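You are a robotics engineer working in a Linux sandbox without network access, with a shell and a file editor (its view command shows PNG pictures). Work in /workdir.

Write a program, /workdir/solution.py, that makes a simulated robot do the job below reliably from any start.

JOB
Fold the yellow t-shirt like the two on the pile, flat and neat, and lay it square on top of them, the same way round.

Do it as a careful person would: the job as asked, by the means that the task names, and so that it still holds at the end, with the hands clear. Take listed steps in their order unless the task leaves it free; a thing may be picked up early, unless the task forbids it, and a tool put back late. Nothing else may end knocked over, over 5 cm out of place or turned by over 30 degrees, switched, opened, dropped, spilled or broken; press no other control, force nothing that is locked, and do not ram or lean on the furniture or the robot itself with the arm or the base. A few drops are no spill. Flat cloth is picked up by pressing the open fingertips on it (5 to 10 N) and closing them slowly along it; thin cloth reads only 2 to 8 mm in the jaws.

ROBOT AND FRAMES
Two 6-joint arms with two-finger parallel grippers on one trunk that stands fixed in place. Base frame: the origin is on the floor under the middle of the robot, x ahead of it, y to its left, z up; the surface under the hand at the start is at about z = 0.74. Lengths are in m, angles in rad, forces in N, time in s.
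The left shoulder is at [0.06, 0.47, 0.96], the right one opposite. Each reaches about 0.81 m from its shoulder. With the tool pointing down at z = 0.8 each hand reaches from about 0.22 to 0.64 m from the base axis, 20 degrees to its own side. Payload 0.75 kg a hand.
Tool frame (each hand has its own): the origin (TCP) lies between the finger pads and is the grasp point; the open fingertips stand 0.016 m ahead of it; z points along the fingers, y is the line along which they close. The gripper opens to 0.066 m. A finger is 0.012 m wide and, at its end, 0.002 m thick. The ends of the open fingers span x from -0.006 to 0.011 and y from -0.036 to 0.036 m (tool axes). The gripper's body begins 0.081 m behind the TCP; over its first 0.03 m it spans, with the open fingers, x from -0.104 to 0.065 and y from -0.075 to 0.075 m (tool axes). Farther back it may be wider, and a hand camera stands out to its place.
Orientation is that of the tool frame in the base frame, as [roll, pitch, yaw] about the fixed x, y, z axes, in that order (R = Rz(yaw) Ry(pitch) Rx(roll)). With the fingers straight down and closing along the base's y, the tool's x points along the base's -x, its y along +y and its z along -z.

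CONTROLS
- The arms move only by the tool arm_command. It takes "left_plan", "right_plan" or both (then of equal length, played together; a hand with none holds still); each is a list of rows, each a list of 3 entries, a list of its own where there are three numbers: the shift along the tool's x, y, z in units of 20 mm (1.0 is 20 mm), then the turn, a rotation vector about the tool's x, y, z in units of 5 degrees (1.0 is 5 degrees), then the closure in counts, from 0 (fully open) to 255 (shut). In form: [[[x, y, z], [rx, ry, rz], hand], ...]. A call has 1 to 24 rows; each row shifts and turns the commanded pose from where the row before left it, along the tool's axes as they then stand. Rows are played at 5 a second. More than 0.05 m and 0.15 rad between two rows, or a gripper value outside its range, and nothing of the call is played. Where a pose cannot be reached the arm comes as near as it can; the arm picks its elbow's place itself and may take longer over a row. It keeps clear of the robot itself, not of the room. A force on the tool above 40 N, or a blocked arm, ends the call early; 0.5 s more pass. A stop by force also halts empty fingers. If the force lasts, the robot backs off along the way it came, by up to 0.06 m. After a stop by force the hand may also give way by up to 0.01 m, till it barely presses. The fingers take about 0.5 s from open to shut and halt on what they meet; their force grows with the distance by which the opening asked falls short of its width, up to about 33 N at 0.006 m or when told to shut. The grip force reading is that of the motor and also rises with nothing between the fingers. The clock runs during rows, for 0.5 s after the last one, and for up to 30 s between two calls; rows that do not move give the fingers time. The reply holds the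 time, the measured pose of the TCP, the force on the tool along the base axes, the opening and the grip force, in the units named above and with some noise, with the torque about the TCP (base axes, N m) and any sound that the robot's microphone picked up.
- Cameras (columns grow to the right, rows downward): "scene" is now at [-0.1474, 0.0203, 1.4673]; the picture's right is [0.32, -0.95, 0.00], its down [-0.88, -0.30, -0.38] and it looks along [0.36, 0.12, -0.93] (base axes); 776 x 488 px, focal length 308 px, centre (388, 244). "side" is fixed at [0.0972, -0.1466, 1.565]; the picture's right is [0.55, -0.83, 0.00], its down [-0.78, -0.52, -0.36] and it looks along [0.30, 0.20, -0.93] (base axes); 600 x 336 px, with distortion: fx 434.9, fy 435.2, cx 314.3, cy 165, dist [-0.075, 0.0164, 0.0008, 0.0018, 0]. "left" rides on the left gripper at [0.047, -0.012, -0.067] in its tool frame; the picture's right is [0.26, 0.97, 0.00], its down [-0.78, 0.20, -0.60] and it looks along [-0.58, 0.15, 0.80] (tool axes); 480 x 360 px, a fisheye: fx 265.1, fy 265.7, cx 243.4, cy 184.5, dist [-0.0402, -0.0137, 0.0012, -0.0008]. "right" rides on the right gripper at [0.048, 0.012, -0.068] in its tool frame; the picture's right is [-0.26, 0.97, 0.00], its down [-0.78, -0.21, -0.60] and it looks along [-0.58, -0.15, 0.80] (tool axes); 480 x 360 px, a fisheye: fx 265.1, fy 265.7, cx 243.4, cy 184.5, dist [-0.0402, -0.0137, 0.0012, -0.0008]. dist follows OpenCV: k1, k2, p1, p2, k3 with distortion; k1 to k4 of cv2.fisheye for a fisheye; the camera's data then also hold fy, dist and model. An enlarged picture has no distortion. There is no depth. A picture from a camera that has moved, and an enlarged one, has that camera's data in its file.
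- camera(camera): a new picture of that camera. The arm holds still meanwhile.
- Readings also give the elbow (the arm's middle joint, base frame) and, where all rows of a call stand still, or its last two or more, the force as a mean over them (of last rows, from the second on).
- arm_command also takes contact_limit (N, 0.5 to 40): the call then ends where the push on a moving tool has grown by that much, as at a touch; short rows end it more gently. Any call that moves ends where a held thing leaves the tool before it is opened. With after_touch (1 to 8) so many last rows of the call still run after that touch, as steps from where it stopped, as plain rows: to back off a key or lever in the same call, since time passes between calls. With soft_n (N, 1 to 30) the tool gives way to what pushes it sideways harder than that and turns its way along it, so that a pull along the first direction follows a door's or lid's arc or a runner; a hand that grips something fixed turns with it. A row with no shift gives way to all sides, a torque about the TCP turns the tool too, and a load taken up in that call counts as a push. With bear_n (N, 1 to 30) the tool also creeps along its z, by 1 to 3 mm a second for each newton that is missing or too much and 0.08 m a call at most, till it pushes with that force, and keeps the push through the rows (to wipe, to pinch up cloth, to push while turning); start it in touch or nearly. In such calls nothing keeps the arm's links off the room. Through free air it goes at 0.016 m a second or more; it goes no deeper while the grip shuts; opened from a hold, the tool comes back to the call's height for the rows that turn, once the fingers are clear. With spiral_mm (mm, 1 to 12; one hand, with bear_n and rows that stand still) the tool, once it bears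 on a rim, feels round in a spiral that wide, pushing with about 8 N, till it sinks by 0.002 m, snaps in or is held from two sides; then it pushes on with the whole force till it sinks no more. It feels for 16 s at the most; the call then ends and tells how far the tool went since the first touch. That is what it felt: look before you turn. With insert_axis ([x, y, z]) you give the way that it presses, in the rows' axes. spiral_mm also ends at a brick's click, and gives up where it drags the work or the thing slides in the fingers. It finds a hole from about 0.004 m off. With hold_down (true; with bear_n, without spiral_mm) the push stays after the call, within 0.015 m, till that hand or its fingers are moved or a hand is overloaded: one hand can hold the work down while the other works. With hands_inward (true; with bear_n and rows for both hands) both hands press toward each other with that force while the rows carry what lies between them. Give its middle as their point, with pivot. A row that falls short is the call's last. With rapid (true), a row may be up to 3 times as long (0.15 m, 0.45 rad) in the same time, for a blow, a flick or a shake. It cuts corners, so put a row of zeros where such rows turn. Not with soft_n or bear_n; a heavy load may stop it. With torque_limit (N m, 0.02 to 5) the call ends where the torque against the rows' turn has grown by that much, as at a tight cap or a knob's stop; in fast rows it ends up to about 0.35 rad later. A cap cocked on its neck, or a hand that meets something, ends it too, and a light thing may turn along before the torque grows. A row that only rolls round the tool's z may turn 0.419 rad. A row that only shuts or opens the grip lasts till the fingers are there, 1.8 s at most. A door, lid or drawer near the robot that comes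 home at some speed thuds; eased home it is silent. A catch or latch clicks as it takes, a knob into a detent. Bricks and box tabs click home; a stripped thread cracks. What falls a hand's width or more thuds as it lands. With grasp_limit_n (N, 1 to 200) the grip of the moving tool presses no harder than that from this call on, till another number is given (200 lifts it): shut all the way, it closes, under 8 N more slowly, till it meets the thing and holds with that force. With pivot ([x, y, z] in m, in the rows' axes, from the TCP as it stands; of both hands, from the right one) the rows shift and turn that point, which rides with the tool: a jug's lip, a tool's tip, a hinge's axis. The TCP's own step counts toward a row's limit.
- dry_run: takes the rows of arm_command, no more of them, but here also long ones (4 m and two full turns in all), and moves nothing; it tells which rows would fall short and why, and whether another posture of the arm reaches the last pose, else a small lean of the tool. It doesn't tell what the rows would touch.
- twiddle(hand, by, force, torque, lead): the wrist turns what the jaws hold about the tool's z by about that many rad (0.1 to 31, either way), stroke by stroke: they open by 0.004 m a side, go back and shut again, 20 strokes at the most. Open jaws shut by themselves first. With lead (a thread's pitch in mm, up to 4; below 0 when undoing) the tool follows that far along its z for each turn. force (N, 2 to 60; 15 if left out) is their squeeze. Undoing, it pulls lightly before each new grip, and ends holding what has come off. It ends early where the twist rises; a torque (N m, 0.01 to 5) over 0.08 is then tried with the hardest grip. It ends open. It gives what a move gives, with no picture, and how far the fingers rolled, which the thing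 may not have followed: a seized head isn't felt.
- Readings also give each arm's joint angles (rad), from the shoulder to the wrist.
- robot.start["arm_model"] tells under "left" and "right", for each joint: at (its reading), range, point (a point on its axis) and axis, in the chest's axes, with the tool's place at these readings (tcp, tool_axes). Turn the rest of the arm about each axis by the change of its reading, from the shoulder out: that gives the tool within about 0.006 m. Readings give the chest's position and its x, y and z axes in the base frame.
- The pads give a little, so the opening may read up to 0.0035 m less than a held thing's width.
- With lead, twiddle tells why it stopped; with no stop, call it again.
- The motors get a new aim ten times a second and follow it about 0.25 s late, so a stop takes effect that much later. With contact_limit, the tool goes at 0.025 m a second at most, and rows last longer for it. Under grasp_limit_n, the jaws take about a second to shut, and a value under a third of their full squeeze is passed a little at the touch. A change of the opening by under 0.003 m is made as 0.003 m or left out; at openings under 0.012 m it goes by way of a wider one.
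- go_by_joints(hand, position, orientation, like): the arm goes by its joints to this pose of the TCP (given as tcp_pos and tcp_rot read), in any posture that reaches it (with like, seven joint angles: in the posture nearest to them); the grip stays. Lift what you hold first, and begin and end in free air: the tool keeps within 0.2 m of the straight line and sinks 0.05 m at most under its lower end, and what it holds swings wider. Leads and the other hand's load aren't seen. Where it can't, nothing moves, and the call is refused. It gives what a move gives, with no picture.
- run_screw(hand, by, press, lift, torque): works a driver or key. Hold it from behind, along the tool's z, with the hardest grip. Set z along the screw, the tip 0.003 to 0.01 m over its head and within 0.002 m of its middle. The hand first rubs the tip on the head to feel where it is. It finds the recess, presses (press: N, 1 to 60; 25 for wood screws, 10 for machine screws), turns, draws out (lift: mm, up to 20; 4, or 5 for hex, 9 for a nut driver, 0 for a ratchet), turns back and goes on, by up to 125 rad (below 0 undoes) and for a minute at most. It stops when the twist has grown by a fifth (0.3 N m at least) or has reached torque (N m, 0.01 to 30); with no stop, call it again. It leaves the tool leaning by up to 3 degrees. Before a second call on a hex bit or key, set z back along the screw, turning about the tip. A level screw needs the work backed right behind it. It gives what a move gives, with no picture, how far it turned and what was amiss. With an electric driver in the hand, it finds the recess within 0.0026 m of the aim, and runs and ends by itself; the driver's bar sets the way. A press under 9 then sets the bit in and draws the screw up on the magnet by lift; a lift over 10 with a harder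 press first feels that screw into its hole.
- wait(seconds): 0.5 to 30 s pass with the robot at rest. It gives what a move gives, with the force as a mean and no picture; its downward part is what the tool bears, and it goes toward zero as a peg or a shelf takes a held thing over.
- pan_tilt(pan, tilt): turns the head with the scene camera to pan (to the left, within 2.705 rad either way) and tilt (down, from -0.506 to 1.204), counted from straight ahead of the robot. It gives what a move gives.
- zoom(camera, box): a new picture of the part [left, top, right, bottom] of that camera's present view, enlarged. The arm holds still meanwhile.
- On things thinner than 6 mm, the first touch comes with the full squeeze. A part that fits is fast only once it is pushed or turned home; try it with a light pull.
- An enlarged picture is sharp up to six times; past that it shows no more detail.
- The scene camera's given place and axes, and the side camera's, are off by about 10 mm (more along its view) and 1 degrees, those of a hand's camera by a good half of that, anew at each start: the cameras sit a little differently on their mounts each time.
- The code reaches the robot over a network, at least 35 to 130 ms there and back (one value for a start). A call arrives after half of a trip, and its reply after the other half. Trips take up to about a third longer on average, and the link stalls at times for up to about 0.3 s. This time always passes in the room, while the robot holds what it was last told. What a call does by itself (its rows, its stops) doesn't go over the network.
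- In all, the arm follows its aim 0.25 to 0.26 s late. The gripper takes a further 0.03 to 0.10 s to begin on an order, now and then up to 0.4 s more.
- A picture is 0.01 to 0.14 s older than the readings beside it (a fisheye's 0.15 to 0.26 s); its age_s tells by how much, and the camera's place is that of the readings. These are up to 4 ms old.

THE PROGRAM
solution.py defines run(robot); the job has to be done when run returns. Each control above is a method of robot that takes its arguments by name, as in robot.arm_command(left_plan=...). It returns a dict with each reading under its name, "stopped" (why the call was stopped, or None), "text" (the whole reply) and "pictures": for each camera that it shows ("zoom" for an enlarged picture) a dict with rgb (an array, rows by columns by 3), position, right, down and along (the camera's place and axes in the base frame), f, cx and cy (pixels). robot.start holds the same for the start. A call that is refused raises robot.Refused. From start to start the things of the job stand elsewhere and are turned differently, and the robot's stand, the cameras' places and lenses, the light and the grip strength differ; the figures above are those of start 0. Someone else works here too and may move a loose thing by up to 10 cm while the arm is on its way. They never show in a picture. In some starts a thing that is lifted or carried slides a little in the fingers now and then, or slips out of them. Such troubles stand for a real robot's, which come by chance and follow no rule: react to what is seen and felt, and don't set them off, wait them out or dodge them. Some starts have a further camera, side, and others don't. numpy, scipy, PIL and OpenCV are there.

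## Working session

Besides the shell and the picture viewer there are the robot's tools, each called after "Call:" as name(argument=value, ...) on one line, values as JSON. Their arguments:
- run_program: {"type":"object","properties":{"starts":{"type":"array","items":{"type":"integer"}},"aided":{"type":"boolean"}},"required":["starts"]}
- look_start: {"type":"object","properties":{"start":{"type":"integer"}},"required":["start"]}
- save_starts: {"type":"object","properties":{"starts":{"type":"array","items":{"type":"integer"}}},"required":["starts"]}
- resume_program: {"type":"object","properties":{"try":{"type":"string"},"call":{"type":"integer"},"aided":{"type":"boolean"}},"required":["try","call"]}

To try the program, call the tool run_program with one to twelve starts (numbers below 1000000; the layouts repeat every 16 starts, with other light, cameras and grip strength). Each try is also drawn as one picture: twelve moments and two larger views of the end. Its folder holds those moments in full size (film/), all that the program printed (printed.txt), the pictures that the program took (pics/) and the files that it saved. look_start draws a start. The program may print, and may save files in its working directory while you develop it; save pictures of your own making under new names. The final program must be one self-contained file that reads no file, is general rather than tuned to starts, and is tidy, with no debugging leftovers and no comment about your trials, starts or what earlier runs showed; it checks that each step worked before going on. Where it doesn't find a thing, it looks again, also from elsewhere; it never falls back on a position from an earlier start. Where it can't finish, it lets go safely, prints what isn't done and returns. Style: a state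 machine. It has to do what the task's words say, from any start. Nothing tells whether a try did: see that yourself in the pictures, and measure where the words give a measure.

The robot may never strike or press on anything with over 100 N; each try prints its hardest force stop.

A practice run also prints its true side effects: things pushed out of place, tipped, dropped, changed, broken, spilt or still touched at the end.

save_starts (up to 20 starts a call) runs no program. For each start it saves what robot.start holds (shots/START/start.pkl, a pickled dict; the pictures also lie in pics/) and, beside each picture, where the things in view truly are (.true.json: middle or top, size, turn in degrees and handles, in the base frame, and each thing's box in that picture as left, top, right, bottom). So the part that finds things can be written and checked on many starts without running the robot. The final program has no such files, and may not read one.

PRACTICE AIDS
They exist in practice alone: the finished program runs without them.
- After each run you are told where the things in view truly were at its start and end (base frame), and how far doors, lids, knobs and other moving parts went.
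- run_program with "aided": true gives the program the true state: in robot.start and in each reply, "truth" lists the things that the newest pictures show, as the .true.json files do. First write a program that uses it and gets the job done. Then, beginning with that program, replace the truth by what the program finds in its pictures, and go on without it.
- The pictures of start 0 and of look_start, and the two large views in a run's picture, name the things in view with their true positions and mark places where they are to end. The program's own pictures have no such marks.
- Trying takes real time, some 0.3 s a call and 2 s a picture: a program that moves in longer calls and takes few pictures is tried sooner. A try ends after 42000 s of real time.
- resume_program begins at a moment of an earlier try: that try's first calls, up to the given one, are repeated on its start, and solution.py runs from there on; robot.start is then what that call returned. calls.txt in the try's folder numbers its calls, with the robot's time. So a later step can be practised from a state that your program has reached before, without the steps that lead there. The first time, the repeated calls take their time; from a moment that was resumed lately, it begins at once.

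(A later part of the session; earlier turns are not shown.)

```bash
cd /workdir/dev/src; cat f_machine.py; cat z_debug.py
```

```text
# ---------------------------------------------------------------- the job

PARKED = {"left": Waypoint(at([0.24, 0.5], 0.27), tool_rotation(-0.7, 0.3)),
          "right": Waypoint(at([0.24, -0.5], 0.27), tool_rotation(0.7, 0.3))}
HEAD_POSES = ((0.0, 0.85), (0.0, 1.0), (-0.25, 0.9), (0.25, 0.9))
PRESS = 0.011                                   # how far under the table a pinching hand aims
RETRY_ROLLS = (0.0, 0.06, -0.06, 0.11)          # a pinch misses where the hand leans, so that one finger stays in the air
SLEEVE_SPAN = 0.39
STRIP_WIDTHS = (0.144, 0.182)                   # between which a good strip's width lies
# How far the hands pitch inward for a strip's width: that keeps its tucked sides from swinging out.
TOE_IN = ((0.147, 0.17), (0.15, 0.6))
SIZE_TOLERANCE, STICKING_TOLERANCE = 0.025, 0.015
MOST_FAILURES, MOST_OPENINGS, MOST_TUCKS, MOST_PUSHES = 8, 8, 3, 3


def letting_go(tip, way, sweep=0.025, opening=0.022):
    """Waypoints that open the fingers a little, stroke the pinched edge flat along way, and rise."""
    return [Waypoint(tip + np.r_[way * sweep * share, rise], None, opening)
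            for share, rise in ((0.15, 0.0), (0.45, 0.0), (0.8, 0.0), (1.0, 0.01), (1.0, 0.04), (1.0, 0.08))]


class Folder:
    """The state machine: each state is a method that returns the next one."""

    def __init__(self, robot):
        self.robot = robot
        self.arms = Arms(robot)
        self.head_poses = itertools.cycle(HEAD_POSES)
        self.overview = self.correction = self.table = None
        self.pile = self.home = None            # the pile, and where it stood before it was slid
        self.shirt = self.frame = self.collar = self.open_sides = self.width = None
        self.spot = self.span = self.side = self.rots = None    # how the hands lay what they hold
        self.lookout = self.assess              # the state that looks again after a failure
        self.failures = self.openings = self.tucks = self.pushes = 0
        self.stacked, self.undone = False, "the shirt is not folded"

    # ------------------------------------------------------------ looking

    def zoom(self, corners):
        """An enlarged picture that holds these points."""
        view = View(self.overview, self.correction)
        pixels = view.pixel(corners)
        limit = np.array(view.rgb.shape[1::-1]) - 1
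        box = np.r_[np.clip(pixels.min(0), 0, limit - 20), np.clip(pixels.max(0), 20, limit)]
        picture = self.robot.zoom(camera="scene", box=[int(edge) for edge in box])["pictures"]["zoom"]
        return View(picture, self.correction)

    def zoom_on(self, centre, half, height=0.0):
        return self.zoom([at(centre + half * np.array([i, j]), height) for i in (-1, 1) for j in (-1, 1)])

    def zoom_on_table(self):
        return self.zoom([at([x, y], 0.0) for x, y in ((0.35, 0.66), (0.35, -0.66), (0.12, 0.0), (1.0, 0.0))])

    def park(self, hands=HANDS, opening=0.032):
        routes = {}
        for hand in hands:
            tip = self.arms.aim[hand].tip
            routes[hand] = [Waypoint(at(tip, max(tip[2] - TABLE_Z, 0.1))), PARKED[hand]._replace(opening=opening)]
        self.arms.move(routes)

    def pile_in(self, wide):
        rough = find_pile(wide, [0.5, 0.0], 0.65, 0.003)
        return rough and find_pile(self.zoom_on(rough.frame.origin, 0.16, 0.03), rough.frame.origin, 0.17, 0.00125)

    def see_pile(self, wide):
        pile = self.pile_in(wide)
        if not pile:
            raise NotFound("the pile is not in view")
        self.pile = pile

    def look(self, height=0.004):
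        """Takes the hands out of the way and finds the shirt anew."""
        self.park()
        wide = self.zoom_on_table()
        outline = Shirt(Plan(wide, [0.5, 0.0], 0.65, 0.004, height)).outline
        centre, half = (outline.min(0) + outline.max(0)) / 2, np.ptp(outline, axis=0).max() / 2 + 0.05
        self.shirt = Shirt(Plan(self.zoom_on(centre, half - 0.02, height), centre, half, 0.00125, height))
        show(self)  #D
        return wide

    def see_packet(self):
        """The folded shirt as it lies on the pile."""
        self.look(PILE_HEIGHT + PACKET_HEIGHT / 2)
        return Box(true_outline(self.shirt.plan, self.shirt.outline, PACKET_HEIGHT), self.pile.frame.v)

    def sight_fingertips(self, wide, clearance, x, half):
        """Shows both shut hands to the camera against bare table, near x and half to each side."""
        middles = np.array([[x + dx, y] for dx in np.arange(0, 0.11, 0.02) for y in (0.03, 0.07, -0.02, -0.07, -0.12)])
        tips = np.array([[at(middle + [0, side * half], 0.12) for side in SIDES] for middle in middles])
        bare = np.minimum(clearance(wide.place(wide.pixel(tips), 0.0)).min(1), 0.06)
        reach = np.min([best_margin(hand, tips[:, i, :2], 0.0) for i, hand in enumerate(HANDS)], 0)
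        tips = tips[(bare + np.minimum(reach - 0.02, 0) * 10).argmax()]
        self.arms.move({hand: [Waypoint(tip, tool_rotation(-side * 1.25, 0.6), 0.0)]
                        for hand, side, tip in zip(HANDS, SIDES, tips)})
        view = self.zoom_on(tips.mean(0)[:2], half + 0.1, 0.12)
        pixels = {hand: find_fingertip(view, self.arms.measured(hand)) for hand in HANDS}
        return [(hand, self.arms.measured(hand).tip, view.picture, pixel)
                for hand, pixel in pixels.items() if pixel is not None]

    # ------------------------------------------------------------ handling

    def for_both(self, grips):
        """Two grips, each given to the hand that is better placed for it."""
        choices = [dict(zip(HANDS, order)) for order in (grips, grips[::-1])]
        choices = [c for c in choices if (c["left"].meet - c["right"].meet)[1] > -0.03]
        rated = [(choose_postures(choice, self.pile), choice) for choice in choices]
        rated = [(cost_of(postures.values()), choice) for postures, choice in rated if postures]
        if not rated:
            raise OutOfReach("the shirt lies out of reach")
        return min(rated, key=lambda item: item[0])[1]

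    def pinch(self, grips):
        """Pinches up the cloth, after a last look that it still lies there."""
        chosen = choose_postures(grips, self.pile)
        if not chosen:
            raise OutOfReach("the shirt lies out of reach")
        log("   pinch", *[f"{h} meet {grips[h].meet} place {p.place} cost {p.cost:.2f} fingers {p.rot.apply(UP)} y {p.rot.apply([0, 1, 0])}" for h, p in chosen.items()])  #D
        self.arms.move({hand: [Waypoint(at(place, 0.09), rot, grips[hand].width), Waypoint(at(place, 0.045), rot)]
                        for hand, (_, place, rot) in chosen.items()})
        centre, half = self.shirt.plan.centre, self.shirt.plan.count * self.shirt.plan.cell
        if self.shirt.has_moved(Plan(self.zoom_on(centre, half), centre, half, 0.002, 0.004)):
            raise StepFailed("the shirt was moved")
        drift = {hand: 0.7 * self.arms.lag(hand)[:2] for hand in grips}
        for retry, roll in enumerate(RETRY_ROLLS):
            shifts = {hand: retry * grip.step - drift[hand] for hand, grip in grips.items()
                      if not self.arms.holds(hand, grip.least)}
            if not shifts:
                break
            if retry:
                log("   RETRY", list(shifts))  #D
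                turns = {hand: Rotation.from_rotvec(np.r_[left_of(grips[hand].across), 0.0] * roll) for hand in shifts}
                self.arms.move({hand: [Waypoint(None, turns[hand] * chosen[hand].rot, grips[hand].width)] for hand in shifts})
            self.gather({hand: grips[hand]._replace(meet=grips[hand].meet + shift) for hand, shift in shifts.items()},
                        {hand: chosen[hand].place + shift for hand, shift in shifts.items()}, PRESS + 0.001 * retry)
        self.check_hold(grips)

    def gather(self, grips, places, press):
        """Sets the open fingertips down on places and shuts them, more lightly where the force gets too high."""
        self.arms.move({hand: [Waypoint(at(places[hand], grip.width / 2 * np.sin(grip.roll) + rise))
                               for rise in (0.016, 0.005, -0.002)] for hand, grip in grips.items()})
        for share in (1.0, 0.7, 0.3):
            try:
                return self.arms.move({hand: self.shutting(hand, grip.meet, grip.roll, share * press)
                                       for hand, grip in grips.items()})
            except StepFailed:
                continue
        raise StepFailed("the fingers could not be shut")

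    def shutting(self, hand, meet, roll, press):
        """Waypoints that press the fingertips down, shut them along the table toward meet, and rise."""
        start, _, opening = self.arms.aim[hand]
        low = self.arms.height(hand) - press
        sinking = opening / 2 * np.sin(roll) - 0.003
        return ([Waypoint(at(start, low))] * 3
                + [Waypoint(at(start[:2] + (meet - start[:2]) * share, low - sinking * share), None, opening * (1 - share))
                   for share in (0.2, 0.4, 0.6, 0.8, 1.0)]
                + [Waypoint(at(meet, 0.03))])

    def check_hold(self, hands=HANDS):
        for hand in hands:
            if not self.arms.holds(hand):
                raise StepFailed(f"the {hand} hand holds no cloth")

    def lift(self, height, hands=HANDS):
        self.arms.move({hand: [Waypoint(at(self.arms.aim[hand].tip, height))] for hand in hands})

    def let_go(self, ways, **how):
        self.arms.move({hand: letting_go(self.arms.aim[hand].tip, way, **how) for hand, way in ways.items()})

    def carry(self, path, hands=HANDS):
        """The hands, their span apart across the spot's axis, go through (v, height) along it."""
        spot, routes = self.spot, {}
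        for (hand, side), own in zip(sides_for(spot.v).items(), SIDES):
            rot = tool_rotation(angle_of(-side * spot.u) + own * 0.17, 0.35)
            routes[hand] = [Waypoint(at(spot.world([side * self.span / 2, v]), height), rot) for v, height in path]
        self.arms.move({hand: routes[hand] for hand in hands})

    def along_crease(self, path, speed=0.24):
        """The hands at the crease's ends go through (u, height), each given for both or for each of them."""
        routes = {}
        for i, (hand, end) in enumerate(zip(self.rots, (-1, 1))):
            v = CREASE_MIDDLE + end * self.span / 2
            own = [[np.broadcast_to(value, 2)[i] for value in point] for point in path]
            routes[hand] = [Waypoint(at(self.spot.world([self.side * u, v]), height), self.rots[hand]) for u, height in own]
        self.arms.move(routes, speed)
        self.check_hold()

    def let_go_crease(self):
        self.let_go({hand: unit(end * self.spot.v + 1.5 * self.side * self.spot.u) for hand, end in zip(self.rots, (-1, 1))})

    def hold_fold(self, frame, path, speed=0.24, slope=0.0):
        """The hands at the fold go through (v, height) in a frame; slope is how much too high the left one runs."""
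        turn = Rotation.from_rotvec(UP * wrap(angle_of(frame.v) - angle_of(self.frame.v)))
        routes = {}
        for (hand, side), own in zip(sides_for(frame.v).items(), SIDES):
            tips = [at(frame.world([side * self.span / 2, v]), height - own * slope / 2) for v, height in path]
            routes[hand] = [Waypoint(tip, swung(hand, tip, turn * self.rots[hand])) for tip in tips]
        self.arms.move(routes, speed)

    def push_pile(self, goal):
        """Slides the pile sideways to a goal frame with the open fingertips of the nearer hand, low on its side."""
        frame = self.pile.frame
        side = np.sign(frame.local(goal.origin)[0])
        hand = min(HANDS, key=lambda hand: np.linalg.norm(frame.origin - SHOULDER[hand][:2]))

        def beside(frame, gap, height):
            return at(frame.world([-side * (self.pile.size[0] / 2 + 0.004 + gap), 0.0]), height)

        ahead = azimuth(hand, beside(frame, 0.0, 0.0))
        halfway = tool_rotation(ahead + wrap(angle_of(side * frame.u) - ahead) / 2, 0.5)
        first, last = (tool_rotation(angle_of(side * each.u), 0.5) for each in (frame, goal))
        self.pushes += 1
        self.arms.move({hand: [Waypoint(beside(frame, 0.05, 0.2), halfway, 0.06), Waypoint(beside(frame, 0.05, 0.11), first),
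                               Waypoint(beside(frame, 0.05, 0.02))]})
        self.arms.move({hand: [Waypoint(beside(frame, 0.04, 0.007))] + [Waypoint(beside(goal, 0.0, 0.007), last)] * 2}, 0.08)
        self.arms.move({hand: [Waypoint(beside(goal, 0.04, 0.025)), Waypoint(beside(goal, 0.05, 0.11)),
                               Waypoint(beside(goal, 0.05, 0.2), halfway)]})
        self.pile.frame = goal

    # ------------------------------------------------------------ states: opening the shirt

    def survey(self):
        """Finds the table, then sets the camera right by where it sees the fingertips."""
        pan, tilt = next(self.head_poses)
        self.robot.pan_tilt(pan=pan, tilt=tilt)
        self.park(opening=0.0)
        self.overview = self.robot.camera(camera="scene")["pictures"]["scene"]
        self.correction = np.zeros(6)
        wide = self.zoom_on_table()
        plan = Plan(wide, [0.5, 0.0], 0.65, 0.004, 0.0)
        pile = find_pile(wide, [0.5, 0.0], 0.65, 0.003)
        if not pile:
            raise NotFound("the pile is not in view")
        table = find_table(plan, pile.frame.origin)
        room = plan.cell * ndimage.distance_transform_edt(plan.fill(table) & (yellow_mask(plan) + blue_mask(plan) == 0))
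        sightings = []
        for x, half in ((0.52, 0.11), (0.36, 0.13), (0.45, 0.09), (0.3, 0.1)):
            sightings += self.sight_fingertips(wide, lambda xy: plan.read(room, xy), x, half)
            solution = solve_camera(sightings)
            if solution:
                self.correction, offsets = solution
                self.arms.shift_readings(offsets)
                corners = wide.pixel([at(corner, 0.0) for corner in table])
                self.table = View(wide.picture, self.correction).place(corners, 0.0)
                return self.lookout
        raise NotFound("the fingertips were not seen clearly")

    def assess(self):
        """Sees whether the shirt lies open and face up, with its hem and collar free."""
        self.see_pile(self.look())
        hem = self.shirt.match(HEM_PATTERN)
        log(f"   hem {hem.score:.2f} area {self.shirt.area:.3f} print", self.shirt.shows_print, "frame", hem.frame.origin, hem.frame.v)  #D
        self.frame = hem.frame if hem.score > 0.7 and self.shirt.area > 0.048 else None
        if self.frame:
            collar = self.shirt.collar(hem.frame)
            log(f"   collar {collar.score:.4f} at", hem.frame.local(collar.frame.origin), collar.frame.v)  #D
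            self.collar, self.open_sides = collar.frame, SIDES
            if collar.score > 0.005 and self.shirt.shows_print and self.shirt.area > 0.06:
                return self.hang_by_crease
        return self.choose_opening

    def choose_opening(self):
        """Chooses where to take a shirt that does not lie open."""
< truncated lines 264-432 >
...hem - LENGTH]), frame.v)
        self.collar, score = self.shirt.collar(self.frame)
        log("   side", (1000 * edge).round(), "collar", score, self.frame.local(self.collar.origin), "area", self.shirt.area)  #D
        if score > 0.005 and self.shirt.shows_print and np.ptp(edge) < 0.025:
            self.open_sides = [side]
            return self.hang_by_crease
        return self.assess

    # ------------------------------------------------------------ states: stacking

    def fetch_pile(self):
        """Slides the pile to where both hands reach over it."""
        if self.pushes >= MOST_PUSHES:
            self.undone = "the pile could not be brought within reach, so the shirt is not on it"
            return self.finish
        self.home = self.home or self.pile.frame
        self.push_pile(Frame(self.pile.frame.origin + fetching_shift(self.table, self.pile), self.pile.frame.v))
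        return self.check_strip

    def take_strip(self):
        """Takes the strip by both sides at half its length."""
        frame, grips = self.frame, {}
        for hand, side in sides_for(frame.v).items():
            edge = self.shirt.side_edge(frame, side, HALF_LENGTH - 0.01, HALF_LENGTH + 0.01).mean()
            grips[hand] = fold_grip(frame.world([side * (edge - 0.023), HALF_LENGTH]), frame.v, -side * frame.u)
        self.pinch(grips)
        self.span = np.linalg.norm(grips["left"].meet - grips["right"].meet) + 0.012
        toe_in = -np.r_[frame.v, 0.0] * np.interp(self.width, *TOE_IN)
        self.rots = {hand: Rotation.from_rotvec(side * toe_in) * self.arms.aim[hand].rot
                     for hand, side in sides_for(frame.v).items()}
        return self.lay_on_pile

    def lay_on_pile(self):
        """Lifts the strip, so that it hangs folded in half, and lays it on the pile, collar first."""
        self.lookout = self.assess
        self.hold_fold(self.frame, [(HALF_LENGTH, 0.15), (HALF_LENGTH, 0.27)])
        keep(self.zoom_on(self.frame.world([0, .2]), 0.14, 0.17).rgb, "packet")  #D
        seen = self.pile_in(self.zoom_on_table())
        if seen and np.abs(seen.size - self.pile.size).max() < 0.01 and seen.frame.v @ self.pile.frame.v > 0.8:
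            log("   pile again", seen.frame.origin - self.pile.frame.origin)  #D
            if np.linalg.norm(seen.frame.origin - self.pile.frame.origin) > 0.015:
                self.pile = seen
        pile, path = self.pile.frame, [(v, PILE_HEIGHT + height) for v, height in STACK]
        self.hold_fold(pile, path[:STACK_TOUCH])
        keep(self.zoom_on(pile.origin, 0.16, 0.15).rgb, "over"); dump("over", (self.zoom_on(pile.origin, 0.18, 0.1).picture, {h: tuple(self.arms.measured(h)) for h in HANDS}))  #D
        self.check_hold()
        try:
            self.hold_fold(pile, path[STACK_TOUCH:], 0.15, self.arms.height("left") - self.arms.height("right"))
        except StepFailed:
            if min(map(self.arms.height, HANDS)) > PILE_HEIGHT + 0.07:
                raise
        keep(self.zoom_on(pile.origin, 0.15, 0.06).rgb, "laid")  #D
        self.lookout = self.check_pile
        self.let_go({hand: side * pile.u for hand, side in sides_for(pile.v).items()}, sweep=0.045, opening=0.03)
        return self.flatten

    def flatten(self):
        """Pats down the ridge that the two grips have left along the fold."""
        self.see_packet(); dump("unpatted", self.shirt.plan.view.picture)  #D
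        self.frame = self.pile.frame
        self.rots = {hand: tool_rotation(angle_of(-side * self.frame.u), STEEPEST_PITCH)
                     for hand, side in sides_for(self.frame.v).items()}
        for span in (0.12, 0.07):
            self.span = span
            self.hold_fold(self.frame, [(RIDGE, PILE_HEIGHT + height) for height in (0.1, 0.05)])
            self.hold_fold(self.frame, [(RIDGE, PILE_HEIGHT + height) for height in (0.009, 0.009, 0.09)], 0.1)
        return self.check_pile

    def check_pile(self):
        """Measures the folded shirt against the pile."""
        packet, pile = self.see_packet(), self.pile
        low, high = extent_of(packet.outline, pile.frame) - extent_of(pile.outline, pile.frame)
        sticking_out = -depth_in(packet.corners(), packet.outline).min()
        log("   result size", high - low, "low", low, "high", high, "turn", np.degrees(wrap(angle_of(packet.frame.v) - angle_of(pile.frame.v))).round(), f"out {sticking_out:.3f}")  #D
        log_packet(self)  #D
        self.stacked, self.undone = True, None
        if np.abs([low, high, high - low]).max() > SIZE_TOLERANCE:
            self.undone = "the folded shirt does not lie square on the pile"
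        if sticking_out > STICKING_TOLERANCE or not self.shirt.shows_print:
            self.undone = "the shirt on the pile is not folded neatly"
        return self.finish

    def finish(self):
        """Takes the hands away, once the pile stands where it stood."""
        self.lookout = self.finish
        if self.home:
            self.pushes = 0
            return self.return_pile
        self.park()
        return None

    def return_pile(self):
        """Slides the pile back, and again while it is seen beside its place."""
        home, self.home = self.home, None
        self.push_pile(home)
        if self.stacked:
            self.pile.frame = self.see_packet().frame
        else:
            self.see_pile(self.look())
        across, along = np.abs(self.pile.frame.local(home.origin))
        log("   home", self.pile.frame.local(home.origin), np.degrees(wrap(angle_of(home.v) - angle_of(self.pile.frame.v))))  #D
        if across > max(0.025, along) and self.pushes < MOST_PUSHES:
            self.home = home
            return self.return_pile
        if np.hypot(across, along) > 0.05:
            self.undone = self.undone or "the pile is not back in its place"
        return self.finish

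    # ------------------------------------------------------------ states: when a step has failed

    def draw_in(self):
        """Lifts the shirt with one hand, by an end that this hand reaches well."""
        options = []
        for end, hand in itertools.product(self.shirt.outline[::8], HANDS):
            grip = edge_grip(end, self.shirt.way_out(end), 0.022)
            for posture in postures_for(hand, grip, self.pile)[:1]:
                options.append((posture.cost - 15 * np.linalg.norm(end - self.shirt.centre), hand, grip))
        if not options:
            self.undone = "the shirt lies beyond the reach of both hands"
            return self.finish
        _, hand, grip = min(options, key=lambda option: option[0])
        self.lookout = self.assess
        self.pinch({hand: grip})
        self.lift(0.15, [hand])
        return self.recover

    def recover(self):
        """Lays down slack what hangs from the hands, drawn out over the table; one hand, unless they stand abreast."""
        hanging = [hand for hand in HANDS if self.arms.holds(hand) and self.arms.height(hand) > 0.1]
        if not hanging or not self.pile:
            return self.release
        self.spot = opening_spot(self.table, self.pile, SLEEVE_SPAN)
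        ahead, abreast, _ = self.arms.aim["left"].tip - self.arms.aim["right"].tip
        if len(hanging) == 2 and abreast > abs(ahead):
            self.span = self.arms.span() - 0.04
            self.carry([(-0.27, 0.32), (-0.22, 0.2), (-0.06, 0.025)])
        else:
            holder = max(hanging, key=lambda hand: self.arms.aim[hand].tip[0])
            self.park(set(HANDS) - {holder})
            for span, place in ((-0.15, (-0.1, 0.36)), (SLEEVE_SPAN, (-0.06, 0.025))):
                self.span = span
                self.carry([place], [holder])
        return self.release

    def release(self):
        """Opens both hands, takes them away, and looks again unless too much has failed."""
        self.arms.move({hand: [Waypoint(None, None, 0.032), Waypoint(self.arms.aim[hand].tip + [0.0, 0.025 * side, 0.03])]
                        for hand, side in zip(HANDS, SIDES)})
        self.park()
        for hand in HANDS:
            self.arms.restate_aim(hand)
        if self.failures >= MOST_FAILURES:
            return self.finish
        return self.lookout if self.table is not None else self.survey

    def run(self):
        state = self.survey
        state = getattr(self, 'first', state)  #D
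        while state and self.failures < MOST_FAILURES + 3:
            try:
                checkpoint(self, state)  #D
                state = state()
            except (StepFailed, self.robot.Refused) as failure:
                log("   FAILED", failure)  #D
                print(f"{state.__name__} failed: {failure}")
                self.failures += 1
                if isinstance(failure, NotFound):
                    self.table = None
                if isinstance(failure, OutOfReach) and self.failures < MOST_FAILURES:
                    state = self.draw_in
                else:
                    state = self.release if state == self.recover else self.recover
        print(f"Not done: {self.undone}." if self.undone else "The shirt lies folded on the pile.")


def run(robot):
    Folder(robot).run()
import time as _time, os as _os, pickle as _pickle
np.set_printoptions(precision=3, suppress=True, linewidth=200)
_t0 = _time.time(); _logf = open('log.txt', 'a'); _shots = []
def log(*a): print(*a, file=_logf, flush=True)
def log_move(arms, rows):
    r = arms.reading
    log(f"  . t={r['time_s']} real={_time.time()-_t0:.0f} n={len(rows)}", *[f"{h[0]}:{arms.measured(h).tip} lag{np.round(arms.lag(h)*1000).astype(int)} F{np.round(r[h+'_ft_force']).astype(int)} o={r[h+'_opening']*1000:.1f}" for h in rows[0]])
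def log_truth(reply, tag=''):
    t = [x for x in reply.get('truth') or [] if 'own_corners' in x]
    if 'PILES' in globals(): log('   piles', [(x['name'][:8], x['centre'], x.get('yaw')) for x in reply.get('truth') or [] if 'own_corners' not in x])
    if t: log('   truth', tag, t[0]['own_corners'], t[0]['neck'], 'open', t[0]['lies_open'], 'top', t[0]['top_z'], 'corners', [c[:2] for c in t[0]['corners']])
    b = [x for x in reply.get('truth') or [] if 'blue' in x['name']]
    if t and b and np.linalg.norm(np.subtract(t[0]['centre'], b[0]['centre'])) < 0.09:
        f = Frame(b[0]['centre'][:2], -heading(np.radians(b[0]['yaw'] + 90)))
        log('   TRUE on pile: corners', (1000 * f.local(t[0]['corners'])).round().tolist(), 'centre', (1000 * f.local(t[0]['centre'])).round(), 'neck', (1000 * f.local(t[0]['neck'])).round(), 'own', (1000 * f.local(t[0]['own_corners'])).round().tolist(), 'top', t[0]['top_z'], 'pile', b[0]['centre'], b[0]['yaw'])
def keep(rgb, tag='', S=390):
    im = np.ascontiguousarray(rgb[:, :, ::-1]); cv2.imwrite(f'v{len(_shots):02d}_{tag.split(" ")[0]}.jpg', im); k = min(S/im.shape[1], S/im.shape[0])
    im = cv2.resize(im, None, fx=k, fy=k, interpolation=cv2.INTER_AREA)[:S, :S]
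    o = np.zeros((S, S, 3), np.uint8); o[:im.shape[0], :im.shape[1]] = im
    cv2.putText(o, f"{len(_shots)} {tag}", (3, 14), 0, .48, (255, 0, 0), 2); _shots.append(o)
    t = _shots + [o*0]*(-len(_shots) % 4)
    cv2.imwrite('mont0.jpg', np.vstack([np.hstack(t[i:i+4]) for i in range(0, len(t), 4)]))
def dump(name, obj): _pickle.dump(obj, open(name + '.pkl', 'wb'))
def start_no():
    import re; return int(re.search(r'start(\d+)', _os.getcwd()).group(1))
class Counted:
    def __init__(s, r, n=0): s.r = r; s.start = r.start; s.n = n; s.last = r.start; s.Refused = getattr(r, 'Refused', Exception)
    def __getattr__(s, k):
        def f(**kw):
            out = getattr(s.r, k)(**kw); s.n += 1; s.last = out; return out
        return f
def show(m, tag=None):
    P = m.shirt.plan; im = P.rgb.copy()
    if m.pile: cv2.polylines(im, [np.round(P.pixel(m.pile.corners())).astype(np.int32)], True, (255, 0, 0), 1)
    keep(im, tag or m.state_name); log_truth(m.robot.last, 'look')
def checkpoint(m, state):
    m.state_name = state.__name__; n = getattr(m.robot, 'n', 0)
    log(f"STATE {state.__name__} call={n} t={m.arms.reading['time_s']} real={_time.time()-_t0:.0f}")
    def plain(x):
        if isinstance(x, Waypoint): return ('Waypoint', tuple(x))
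        if isinstance(x, (Frame, Box, Shirt, Plan, View, Arms)): return (type(x).__name__, {k: plain(v) for k, v in vars(x).items() if k not in ('robot', 'xy')})
        if isinstance(x, dict): return {k: plain(v) for k, v in x.items()}
        return x
    dump(f'ck{n:03d}', {k: plain(v.__name__ if k == 'lookout' else v) for k, v in vars(m).items() if k not in ('robot', 'head_poses', 'first')})
def restore(m, path):
    def rich(x):
        if isinstance(x, tuple) and len(x) == 2 and isinstance(x[0], str):
            if x[0] == 'Waypoint': return Waypoint(*x[1])
            o = object.__new__(globals()[x[0]]); vars(o).update(rich(x[1]))
            if x[0] == 'Plan':
                st = (o.count - np.arange(2*o.count))*o.cell; o.xy = np.stack(np.meshgrid(o.centre[0]+st, o.centre[1]+st, indexing='ij'), -1)
            return o
        if isinstance(x, dict): return {k: rich(v) for k, v in x.items()}
        return x
    vars(m).update(rich(_pickle.load(open(path, 'rb')))); m.arms.robot = m.robot
    if isinstance(getattr(m, 'lookout', 0), str): m.lookout = getattr(m, m.lookout)
    return getattr(m, m.state_name, None)

class Still:
    """answers moves with the present reading, to rebuild the commanded pose after a resume"""
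    def __init__(s, r): s.r = r
    def arm_command(s, **k): return s.r
def resumed(robot, run, n, ck=None):
    c = Counted(robot, n); m = Folder(c) if 'left_tcp_pos' in robot.start else None
    if m is None: c.start = c.wait(seconds=.5); m = Folder(c)
    reading = c.start; state = restore(m, f'/workdir/runs/{run}/ck{(n if ck is None else ck):03d}.pkl'); m.arms.reading = reading
    return m, state
def go(m, state, stop=(), limit=60):
    global checkpoint
    plain, t0 = checkpoint, m.arms.reading['time_s']
    def checkpoint(m, state):
        plain(m, state)
        if state.__name__ in stop or m.arms.reading['time_s'] > t0 + limit: raise KeyboardInterrupt
    m.first = state
    try: m.run()
    except KeyboardInterrupt: pass
    except Exception:
        import traceback; log(traceback.format_exc())

def log_packet(m):
    f = m.pile.frame; S = m.shirt
    log("   packet edges L", (1000 * S.side_edge(f, -1, -0.07, 0.07)[::2]).round(), "R", (1000 * S.side_edge(f, 1, -0.07, 0.07)[::2]).round(), "ends", [[round(1000 * S.end_edge(f, e, u)) for u in (-.06, 0, .06)] for e in (-1, 1)], "print", (1000 * f.local(S.print_centre)).round())
def variant():
    k = int(open('/workdir/tmp/cnt').read()); open('/workdir/tmp/cnt', 'w').write(str(k + 1)); log('VARIANT', k); return k

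def hand_views(m, grips):
    if 'HAND_VIEWS' not in globals(): return
    out = {h: (m.robot.camera(camera=h)['pictures'][h], tuple(m.arms.measured(h)), m.arms.offset[h]) for h in grips}
    dump(f'hv{m.robot.n:03d}', dict(views=out, outline=m.shirt.outline, state=m.state_name))
```

```bash
cd /workdir/dev/src; sed -n 260,436p f_machine.py
```

```text
        return self.choose_opening

    def choose_opening(self):
        """Chooses where to take a shirt that does not lie open."""
        self.openings += 1
        if self.openings > MOST_OPENINGS:
            self.undone = "the shirt could not be spread flat, so it is not folded"
            return self.finish
        has_sleeves = bool(self.shirt.sleeve_ends(self.frame))
        if self.frame and not (has_sleeves and self.shirt.shows_print):
            return self.hang_by_hem
        return self.hang_by_sleeves if has_sleeves else self.open_heap

    def open_heap(self):
        """Takes the shirt by its two far ends; of the nearer one, which is seen better, it takes less."""
        ends = zip(self.shirt.far_ends(), (0.01, 0.015))
        self.pinch(self.for_both([end_grip(end, out, depth) for (end, out), depth in ends]))
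        return self.spread

    def hang_by_sleeves(self):
        """Takes the shirt by the ends of its sleeves."""
        ends = self.shirt.sleeve_ends(self.frame)
        self.pinch(self.for_both([edge_grip(end, self.shirt.way_out(end), 0.022) for end in ends]))
        return self.spread

    def spread(self):
        """Draws the hands apart in the air; where the shirt is taut too soon, slack lets it fall open."""
        self.spot = opening_spot(self.table, self.pile, SLEEVE_SPAN)
        log("   spot", self.spot.origin, self.spot.v)  #D
        self.span = np.clip(self.arms.span(), 0.24, SLEEVE_SPAN)
        self.lift(0.13)
        for _ in range(3):
            self.carry([(-0.25, 0.3), (-0.25, 0.34)])
            while self.span < SLEEVE_SPAN and self.arms.span() > self.span - 0.02:
                self.span = min(self.span + 0.03, SLEEVE_SPAN)
                self.carry([(-0.25, 0.34)])
            keep(self.zoom_on(self.spot.world([0, -0.25]), 0.25, 0.25).rgb, "hang"); log("   span", self.arms.span(), self.span)  #D
            self.check_hold()
            if self.arms.span() > SLEEVE_SPAN - 0.025:
                return self.lay_open
            self.span = 0.24
            self.carry([(-0.25, 0.4), (-0.2, 0.33), (-0.25, 0.4)])
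        return self.recover

    def lay_open(self):
        """Lays the hanging shirt on its back, its collar away from the robot."""
        self.carry(LAY_OPEN)
        self.let_go({"left": self.spot.u, "right": -self.spot.u})
        return self.assess

    def hang_by_hem(self):
        """Hangs the shirt from the corners of its hem, so that its top unfolds, and lays it down again."""
        frame = self.frame
        self.pinch(self.for_both([edge_grip(frame.world([side * HEM_GRIP, LENGTH]), frame.v, 0.022) for side in SIDES]))
        self.spot, self.span = hem_spot(self.table, self.pile), self.arms.span() + 0.004
        log("   spot", self.spot.origin, self.spot.v, self.span)  #D
        self.lift(0.1)
        self.carry([(0.2, 0.3), (0.12, 0.42)])
        keep(self.zoom_on(self.spot.world([0, 0.15]), 0.25, 0.25).rgb, "hang")  #D
        self.check_hold()
        self.carry([(-0.02, 0.41), (-0.02, 0.38), (0.035, 0.33), (LENGTH - 0.05, 0.04), (LENGTH - 0.02, 0.015)])
        self.let_go({hand: self.spot.v for hand in HANDS})
        return self.assess

    # ------------------------------------------------------------ states: folding the sides under

    def crease_grips(self, side, collar_hand, hem_hand):
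        grips = {}
        for hand, frame, end, station in ((collar_hand, self.collar, -1, 0.06), (hem_hand, self.frame, 1, LENGTH - 0.04)):
            u = side * np.clip(self.shirt.side_edge(frame, side, station, station)[0] - 0.014, 0.055, CREASE)
            place = frame.world([u, self.shirt.end_edge(frame, end, u) - end * 0.023])
            grips[hand] = crease_grip(place, -side * frame.u, -end * frame.v)
        return grips

    def edge_grips(self, side, collar_hand, hem_hand):
        frame, grips = self.frame, {}
        for hand, end in ((collar_hand, -1), (hem_hand, 1)):
            v = self.shirt.end_edge(frame, end, side * 0.04) - end * 0.035
            place = frame.world([side * (self.shirt.side_edge(frame, side, v, v)[0] - 0.025), v])
            grips[hand] = loose_grip(place, frame.v, -side * frame.u)
        return grips

    def take_lengthwise(self, sides, grips_for, spot_for):
        """Pinches both ends of the side that suits the hands best; tells whether there was a way to do so."""
        options = []
        for side, hands in itertools.product(sides, (HANDS, HANDS[::-1])):
            grips = grips_for(side, *hands)
            postures = choose_postures(grips, self.pile)
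            if postures and (grips["left"].meet - grips["right"].meet)[1] > -0.1:
                spot, cost = spot_for(self.table, self.pile, side, *hands)
                log("   option", side, hands[0], f"{cost_of(postures.values()):.2f} {cost:.2f}", spot.origin, spot.v)  #D
                if spot.v @ self.frame.v > 0:
                    options.append((cost_of(postures.values()) + 10 * cost, side, grips, spot))
        if options:
            _, self.side, grips, self.spot = min(options, key=lambda option: option[0])
            self.pinch(grips)
            turn = Rotation.from_rotvec(UP * wrap(angle_of(self.spot.v) - angle_of(self.frame.v)))
            self.rots = {hand: turn * self.arms.aim[hand].rot for hand in grips}
            self.lookout = self.assess
        return bool(options)

    def hang_by_crease(self):
        """Takes the shirt at both ends of the line along which one side is to be folded under."""
        if self.take_lengthwise(self.open_sides, self.crease_grips, strip_spot):
            return self.stretch_crease
        return self.choose_opening

    def stretch_crease(self):
        """Lets the shirt hang from the crease and draws that taut."""
        self.span = CREASE_SPAN
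        self.lift(0.08)
        self.along_crease([(0.04, 0.2), TUCK[0]])
        while self.arms.span() > self.span - 0.014 and self.span < LENGTH - 0.02:
            self.span += 0.014
            self.along_crease(TUCK[:1])
        log("   span", self.arms.span(), "asked", self.span)  #D
        return self.tuck_sides

    def tuck_sides(self):
        """Lays the far side down, the body over it, and the held side under the body."""
        self.along_crease([(u, height + TUCK_EXTRA) for u, height in TUCK[1:TUCK_TURN]]
                          + [(u + TUCK_EXTRA, height) for u, height in TUCK[TUCK_TURN:]], 0.18)
        self.lookout, self.tucks = self.check_strip, self.tucks + 1
        self.let_go_crease()
        return self.check_strip

    def check_strip(self):
        """Measures the strip; a crooked one is tucked anew."""
        self.see_pile(self.look(0.008))
        box = Box(self.shirt.outline, self.spot.v)
        self.frame = Frame(box.frame.world([0.0, box.frame.local(box.outline)[:, 1].min()]), box.frame.v)
        self.width, length = box.size
        edges = np.array([self.shirt.side_edge(self.frame, side, 0.06, LENGTH - 0.04) for side in SIDES])
        log("   strip", box.size, self.frame.origin, self.frame.v, "ends", *[f"{self.shirt.end_edge(self.frame, e, 0.0):.3f}" for e in (-1, 1)])  #D
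        for edge in edges: log("   edge", (1000 * edge[::3]).round())  #D
        collar = self.shirt.collar(self.frame); log("   strip collar", collar.score, self.frame.local(collar.frame.origin), "print", self.frame.local(self.shirt.print_centre))  #D
        if length < LENGTH - 0.05 or self.width > 2 * HALF_WIDTH - 0.05 or not self.shirt.shows_print:
            self.lookout = self.assess
            return self.assess
        bumps = max(from_line(edge).max() for edge in edges)
        off_middle = abs(self.frame.local(self.shirt.print_centre)[0] - PRINT_OFFSET)
        log(f"   bumps {bumps:.3f} off middle {off_middle:.3f}")  #D
        taper = np.ptp(edges.sum(0)); log(f"   taper {taper:.3f}")  #D
        is_good = (STRIP_WIDTHS[0] < self.width < STRIP_WIDTHS[1] and np.ptp(edges.sum(0)) < 0.03
                   and bumps < 0.015 and off_middle < 0.02)
        is_good = is_good and self.tucks >= globals().get("FORCE_TUCKS", 0)  #D
        if not is_good and self.tucks < MOST_TUCKS:
            return self.hang_by_edge
        return self.fetch_pile if fetching_shift(self.table, self.pile).any() else self.take_strip

    def hang_by_edge(self):
        """Takes a crooked strip at both ends of one long edge; where it cannot, the strip stays as it is."""
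        if self.take_lengthwise(SIDES, self.edge_grips, unfolding_spot):
            return self.unfold_side
        self.tucks = MOST_TUCKS
        return self.check_strip

    def unfold_side(self):
        """Lets the strip hang from its edge, so that the other side falls open, and lays it down so."""
        self.span = self.arms.span() + 0.03
        self.lift(0.08)
        self.along_crease([(-0.04, 0.22), UNFOLD[0]])
        self.along_crease(UNFOLD[1:], 0.18)
        self.let_go_crease()
        return self.check_side

    def check_side(self):
        """Sees whether that side lies open, with a straight edge and the collar in its place."""
        self.see_pile(self.look())
        side, frame = -self.side, Box(self.shirt.outline, self.spot.v).frame
        hem = self.shirt.end_edge(frame, 1, 0.0)
        edge = self.shirt.side_edge(frame, side, hem - 0.16, hem - 0.04)
        self.frame = Frame(frame.world([side * (np.median(edge) - HALF_WIDTH), hem - LENGTH]), frame.v)
        self.collar, score = self.shirt.collar(self.frame)
        log("   side", (1000 * edge).round(), "collar", score, self.frame.local(self.collar.origin), "area", self.shirt.area)  #D
        if score > 0.005 and self.shirt.shows_print and np.ptp(edge) < 0.025:
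            self.open_sides = [side]
```

```bash
cd /workdir/dev; cat spots.py mock.py x_par.py x_var.py x_run.py x_e.py build.py ed.py off.py; cat seq.sh show.sh
```

```text
from off import *
L=pickle.load(open('layouts.pkl','rb')); T=[]
HALF=np.array([(.025,.004),(.046,0),(.056,.011),(.14,.048),(.21,.1),(.2,.135),(.145,.13),(.145,.275)]); sh=np.vstack([HALF,HALF[::-1]*[-1,1]])
for n,(t,p,h) in L.items():
    S=380; im=np.full((400,480,3),255,np.uint8); px=lambda xy:np.round(np.stack([240-xy[:,1]*S,390-xy[:,0]*S],1)).astype(np.int32)
    cv2.fillPoly(im,[px(t)],(150,190,220)); cv2.fillPoly(im,[px(p)],(200,120,60)); cv2.fillPoly(im,[px(h)],(0,210,240))
    cv2.fillPoly(im,[px(np.array([[0,-.6],[0,.6],[DECK_X,.6],[DECK_X,-.6]]))],(90,90,90))
    for hand in HANDS:
        for r in (.6,.73): cv2.circle(im,tuple(int(x) for x in px(SHOULDER[hand][None])[0]),int(r*S),(0,0,0),1)
    pile=Box(p,[-1,0]); o=opening_spot(t,pile,.39); f=Frame(o.world([0,.085]),-o.v)
    cv2.polylines(im,[px(f.world(sh))],True,(0,0,255),2)
    try:
        s,c=strip_spot(t,pile,1,'left','right'); cv2.polylines(im,[px(s.world([[-.08,0],[.08,0],[.08,.385],[-.08,.385]]))],True,(0,140,0),1)
        cv2.polylines(im,[px(pile.corners()+fetching_shift(t,pile))],True,(255,0,0),1)
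    except StepFailed as e: print(n,e)
    cv2.putText(im,f'{n} {o.origin} {np.degrees(angle_of(o.v)):.0f}',(3,15),0,.6,(0,0,255),2); T.append(im)
sheet(T,4)
"""kinematic mock: checks row limits, reach and python errors; the shirt is a polygon set by state"""
import sys; sys.path.insert(0,'/workdir/dev')
from off import *
import sol
HALF=np.array([(.025,.004),(.046,0),(.056,.011),(.14,.048),(.215,.1),(.18,.165),(.145,.165),(.145,.385)]); FOLD=np.array([(.025,.009),(.046,0),(.056,.013),(.07,.03),(.075,.385)])
CORN=np.vstack([HALF[:-1],[(.085,.385)]]); MIRROR=int(os.environ.get('MIRROR',0))
def shape(a,b): return np.vstack([a,b[::-1]*[-1,1]])
UPS=np.array([(.025,.009),(.046,0),(.056,.013),(.13,.035),(.215,.04),(.19,.11),(.145,.11),(.145,.31)])
CAM=dict(position=np.array([-.119,0,1.493]),right=np.array([0,-1.,0]),down=np.array([-.7513,0,-.66]),along=np.array([.66,0,-.7513]),f=308.,cx=388.,cy=244.)
class Mock:
    class Refused(Exception): pass
    def __init__(s,n):
        s.table,s.pile,s.poly=pickle.load(open('layouts.pkl','rb'))[n]; s.h=.004; s.print=None; s.t=0
        s.p={h:np.array([.33,y,1.02]) for h,y in zip(HANDS,(.11,-.15))}; s.R={h:tool_rotation(0) for h in HANDS}; s.o={h:.066 for h in HANDS}; s.start=s.reply(); s.worst=1; s.gap=1; s.hit={}
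    def reply(s,**k):
        r=dict(stopped=None,text='',time_s=round(s.t,1),**k)
        for h in HANDS: r.update({h+'_tcp_pos':s.p[h].copy(),h+'_tcp_rot':s.R[h].as_euler('xyz'),h+'_opening':max(s.o[h],.003),h+'_ft_force':[0,0,0]})
        return r
    def pan_tilt(s,**k): return s.reply()
    def go_by_joints(s,**k): return s.reply()
    def wait(s,seconds): return s.reply()
    def arm_command(s,**k):
        plans={h:k[h+'_plan'] for h in HANDS if h+'_plan' in k}; n=len(list(plans.values())[0]); assert n<=24 and all(len(p)==n for p in plans.values()); s.t+=.2*n+.6; m=3 if k.get('rapid') else 1
        for i in range(n):
            for h,p in plans.items():
                d,w,g=p[i]; assert np.linalg.norm(d)*.02<=.05*m and np.linalg.norm(w)*np.radians(5)<=.15*m and 0<=g<=255,(d,w,g)
                s.p[h]=s.p[h]+s.R[h].apply(d)*.02; s.R[h]=s.R[h]*Rotation.from_rotvec(np.array(w)*np.radians(5)); s.o[h]=.066*(1-g/255)
                s.worst=min(s.worst,reach_margin(h,s.tip(h),s.R[h]))
                H=hand_points(s.tip(h),s.R[h]); box=Box(s.pile,[1,0]).corners()
                for name,d in(('deck',np.minimum(DECK_X-H[:,0],DECK_Z-H[:,2]).max()),('table',(TABLE_Z-H[:,2]).max()),('pile',np.minimum(depth_in(box,H),TABLE_Z+.045-H[:,2]).max())):
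                    if d>0: s.hit[name,s.state,h]=round(max(s.hit.get((name,s.state,h),0),d),3)
            s.gap=min(s.gap,hands_gap(*[(s.tip(h),s.R[h]) for h in HANDS]))
        return s.reply()
    def tip(s,h): return s.p[h]+s.R[h].apply(FINGERTIP)
    def render(s,c):
        c=dict(c,rgb=np.full((488,776,3),(70,50,45),np.uint8)); v=View(c)
        def fill(P,col): cv2.fillPoly(c['rgb'],[np.round(v.pixel(P)*16).astype(np.int32)],col,cv2.LINE_AA,4)
        fill([at(p,0) for p in s.table],(200,155,110)); fill([at(p,.03) for p in s.pile],(90,125,175)); B=Box(s.pile,[-1,0]).frame; fill([at(B.world([.04*np.cos(a),-.085+.04*np.sin(a)]),.03) for a in np.linspace(0,np.pi,9)],(70,100,150)); fill([at(p,s.h) for p in s.poly],(215,180,55))
        if s.print is not None: fill([at(s.print+.02*heading(a),s.h) for a in range(6)],(50,60,130))
        for h in HANDS:
            if s.o[h]<.001 and s.state=='survey': fill(s.tip(h)+s.R[h].apply([[0,0,0],[0,.04,-.07],[0,-.04,-.07]]),(40,40,40))
        return c
    def camera(s,camera): return s.reply(pictures={'scene':s.render(CAM)})
    def zoom(s,camera,box):
        k=min(776/(box[2]-box[0]),488/(box[3]-box[1])); return s.reply(pictures={'zoom':s.render(dict(CAM,f=308*k,cx=388+(388-(box[0]+box[2])/2)*k,cy=244+(244-(box[1]+box[3])/2)*k))})
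def play(n):
    r=Mock(n); r.state=None; seq=[]
    def ck(m,state):
        prev,new=r.state,state.__name__; r.state=m.state_name=new; seq.append(new); log('STATE',new,r.t)
        if new=='recover': raise KeyboardInterrupt
        if new=='tuck_sides': m.span=.35
        if prev=='lay_open':
            f=Frame(m.spot.world([0,.06]),-m.spot.v); H=HALF.copy(); H[-1,1]=.27
            r.poly=f.world(shape(H,H)); r.print=None if MIRROR else f.world([0,.08])
        if prev=='hang_by_hem': r.poly=m.spot.world(shape(HALF,HALF)); r.print=m.spot.world([0,.08])
        if prev=='stretch_crease': r.f=m.spot; r.poly=r.f.world(shape(FOLD,FOLD)); r.print=r.f.world([0,.08])
        if new=='fetch_pile': r.home=r.pile; r.pile=r.pile+fetching_shift(m.table,m.pile); print('  shift',fetching_shift(m.table,m.pile))
        if prev=='lay_on_pile': r.poly=r.pile; r.h=.05; r.print=r.pile.mean(0)
    push=Folder.push_pile
    def pushing(m,goal):
        push(m,goal)
        if r.state=='return_pile': r.pile=r.poly=r.home; r.print=r.pile.mean(0)
    Folder.push_pile=pushing
    sol.checkpoint=ck; c=Counted(r)
    try: Folder(c).run()
    except KeyboardInterrupt: pass
    Folder.push_pile=push
    print(n,f't={r.t:.0f} reach {r.worst:.4f} gap {r.gap:.3f}',' '.join(x[:6] for x in seq[5:]),r.hit, np.round(getattr(r,'f',Frame([0,0],[1,0])).origin,2),np.round(getattr(r,'f',Frame([0,0],[1,0])).v,2))
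if __name__=='__main__':
    sol.keep=lambda *a,**k:None
    for a in sys.argv[1:]:
        if '=' in a: k,v=a.split('='); setattr(sol,k,eval(v) if v[0] in 'TF0123456789.' else v)
        else: open('log.txt','a').write(f'=== {a}\n'); play(int(a))

LIMIT=130
VARIANTS={}
_checkpoint=checkpoint
def checkpoint(m,state):
    _checkpoint(m,state)
    t=m.arms.reading['time_s']
    if t>LIMIT and state.__name__ in ('open_heap','hang_by_sleeves','hang_by_hem','hang_by_crease') or t>LIMIT+70: raise KeyboardInterrupt
def run(robot):
    globals().update(VARIANTS.get(start_no(),{}))
    try: Folder(Counted(robot)).run()
    except BaseException:
        import traceback; log(traceback.format_exc()[-900:])
def run(robot):
    k=variant(); G=globals()
    try:
        m,s=resumed(robot,'042_start129',30)
        grips=m.crease_grips(1,'left','right')
        if k==0: G['PRESS']=.016
        if k==1: grips['left']=grips['left']._replace(roll=.07)
        if k==2: grips['left']=grips['left']._replace(roll=-.07)
        if k==3: grips['left']=grips['left']._replace(width=.03,lead=0.)
        c=itertools.count(); m.arms.holds=lambda *a:next(c)>1
        m.pinch(grips)
        m.park(['right']) if 0 else None
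        keep(m.zoom_on(grips['left'].meet,.1).rgb,'held')
        m.state_name='x'; m.release(); m.assess()
    except Exception:
        import traceback; log(traceback.format_exc())
"""build.py final | dev [extra.py]  -> solution.py ;  lib -> dev/sol.py"""
import sys,glob,re
mode=sys.argv[1]
parts=[open(f).read() for f in sorted(glob.glob('/workdir/dev/src/[a-y]*.py'))]
src='\n\n'.join(parts)
if mode=='final':
    src=''.join(l for l in src.splitlines(True) if not l.rstrip().endswith('#D'))
else:
    src+='\n\n'+open('/workdir/dev/src/z_debug.py').read()
    for f in sys.argv[2:]: src+='\n\n'+open(f).read()
compile(src,'solution.py','exec')
open('/workdir/dev/sol.py' if mode=='lib' else '/workdir/solution.py','w').write(src)
def sub(f,a,b,n=1):
    s=open(f).read(); assert s.count(a)>=1,(f,a); assert n==0 or s.count(a)==n,(f,a,s.count(a)); open(f,'w').write(s.replace(a,b))
def between(f,a,b,new):
    s=open(f).read(); i=s.index(a); j=s.index(b,i); open(f,'w').write(s[:i]+new+s[j:])
A,B,C,D,P,M=['/workdir/dev/src/'+n+'.py' for n in('a_base','b_camera','c_scene','d_shirt','e_plan','f_machine')]
import sys,os; sys.path.insert(0,'/workdir/dev'); os.chdir('/workdir/tmp')
from sol import *
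import pickle,json,glob,re
def loadpic(f):
    j=json.load(open(f[:-4]+'.json'))
    j={k:(np.array(v) if isinstance(v,list) else v) for k,v in j.items()}; j['rgb']=cv2.imread(f)[:,:,::-1].copy(); return j
def zooms(run): return sorted(glob.glob(f'/workdir/runs/{run}/pics/*zoom.png'))
def draw(im,P,xy,c,closed=True): cv2.polylines(im,[np.round(P.pixel(xy)).astype(np.int32)],closed,c,1)
def dots(im,P,xy,c,r=2):
    for p in np.round(P.pixel(np.reshape(xy,(-1,2)))).astype(int): cv2.circle(im,tuple(int(v) for v in p),r,c,-1)
def sheet(T,n,f='a.jpg'):
    h=max(t.shape[0] for t in T); w=max(t.shape[1] for t in T); T=[np.pad(t,((0,h-t.shape[0]),(0,w-t.shape[1]),(0,0))) for t in T]; T+=[T[0]*0]*(-len(T)%n)
    cv2.imwrite('/workdir/tmp/'+f,np.vstack([np.hstack(T[i:i+n]) for i in range(0,len(T),n)]))
def ck(run,n):
    m=object.__new__(Folder); m.robot=None; restore(m,f'/workdir/runs/{run}/ck{n:03d}.pkl'); return m
def cks(run): return [int(f[-7:-4]) for f in sorted(glob.glob(f'/workdir/runs/{run}/ck*.pkl'))]
#!/bin/bash
for d in /workdir/runs/$1_*; do echo -n "${d##*start}: "; grep "^STATE\|FAILED\|   strip \[\|   span\|RETRY" $d/log.txt | sed 's/ t=.*//; s/STATE //; s/ call=/@/; s/   strip \[\([0-9.]*\).*/w\1/; s/   span \(0....\).*/s\1/; s/   FAILED \(.\{0,30\}\).*/!\1!/; s/  *RETRY /R/' | grep -v "^survey\|^choose\|^finish\|^release\|^tuck_s" | uniq | tr '\n' ' '; echo; done
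#!/bin/bash
# show.sh RUN : short logs of all its starts
for d in /workdir/runs/$1_*; do echo "=== ${d##*/}"; grep -v "^  \. " $d/log.txt | grep -v "pile ends\|pinch left\|pinch right\|truth look\|  option\|  spot" | sed 's/ real=[0-9]*//; s/^STATE /|/; s/  */ /g' | cut -c1-300 | tr '\n' ' ' | sed 's/|assess/\n|assess/g; s/|check_/\n|check_/g; s/|stretch/\n|stretch/g'; echo; done
```

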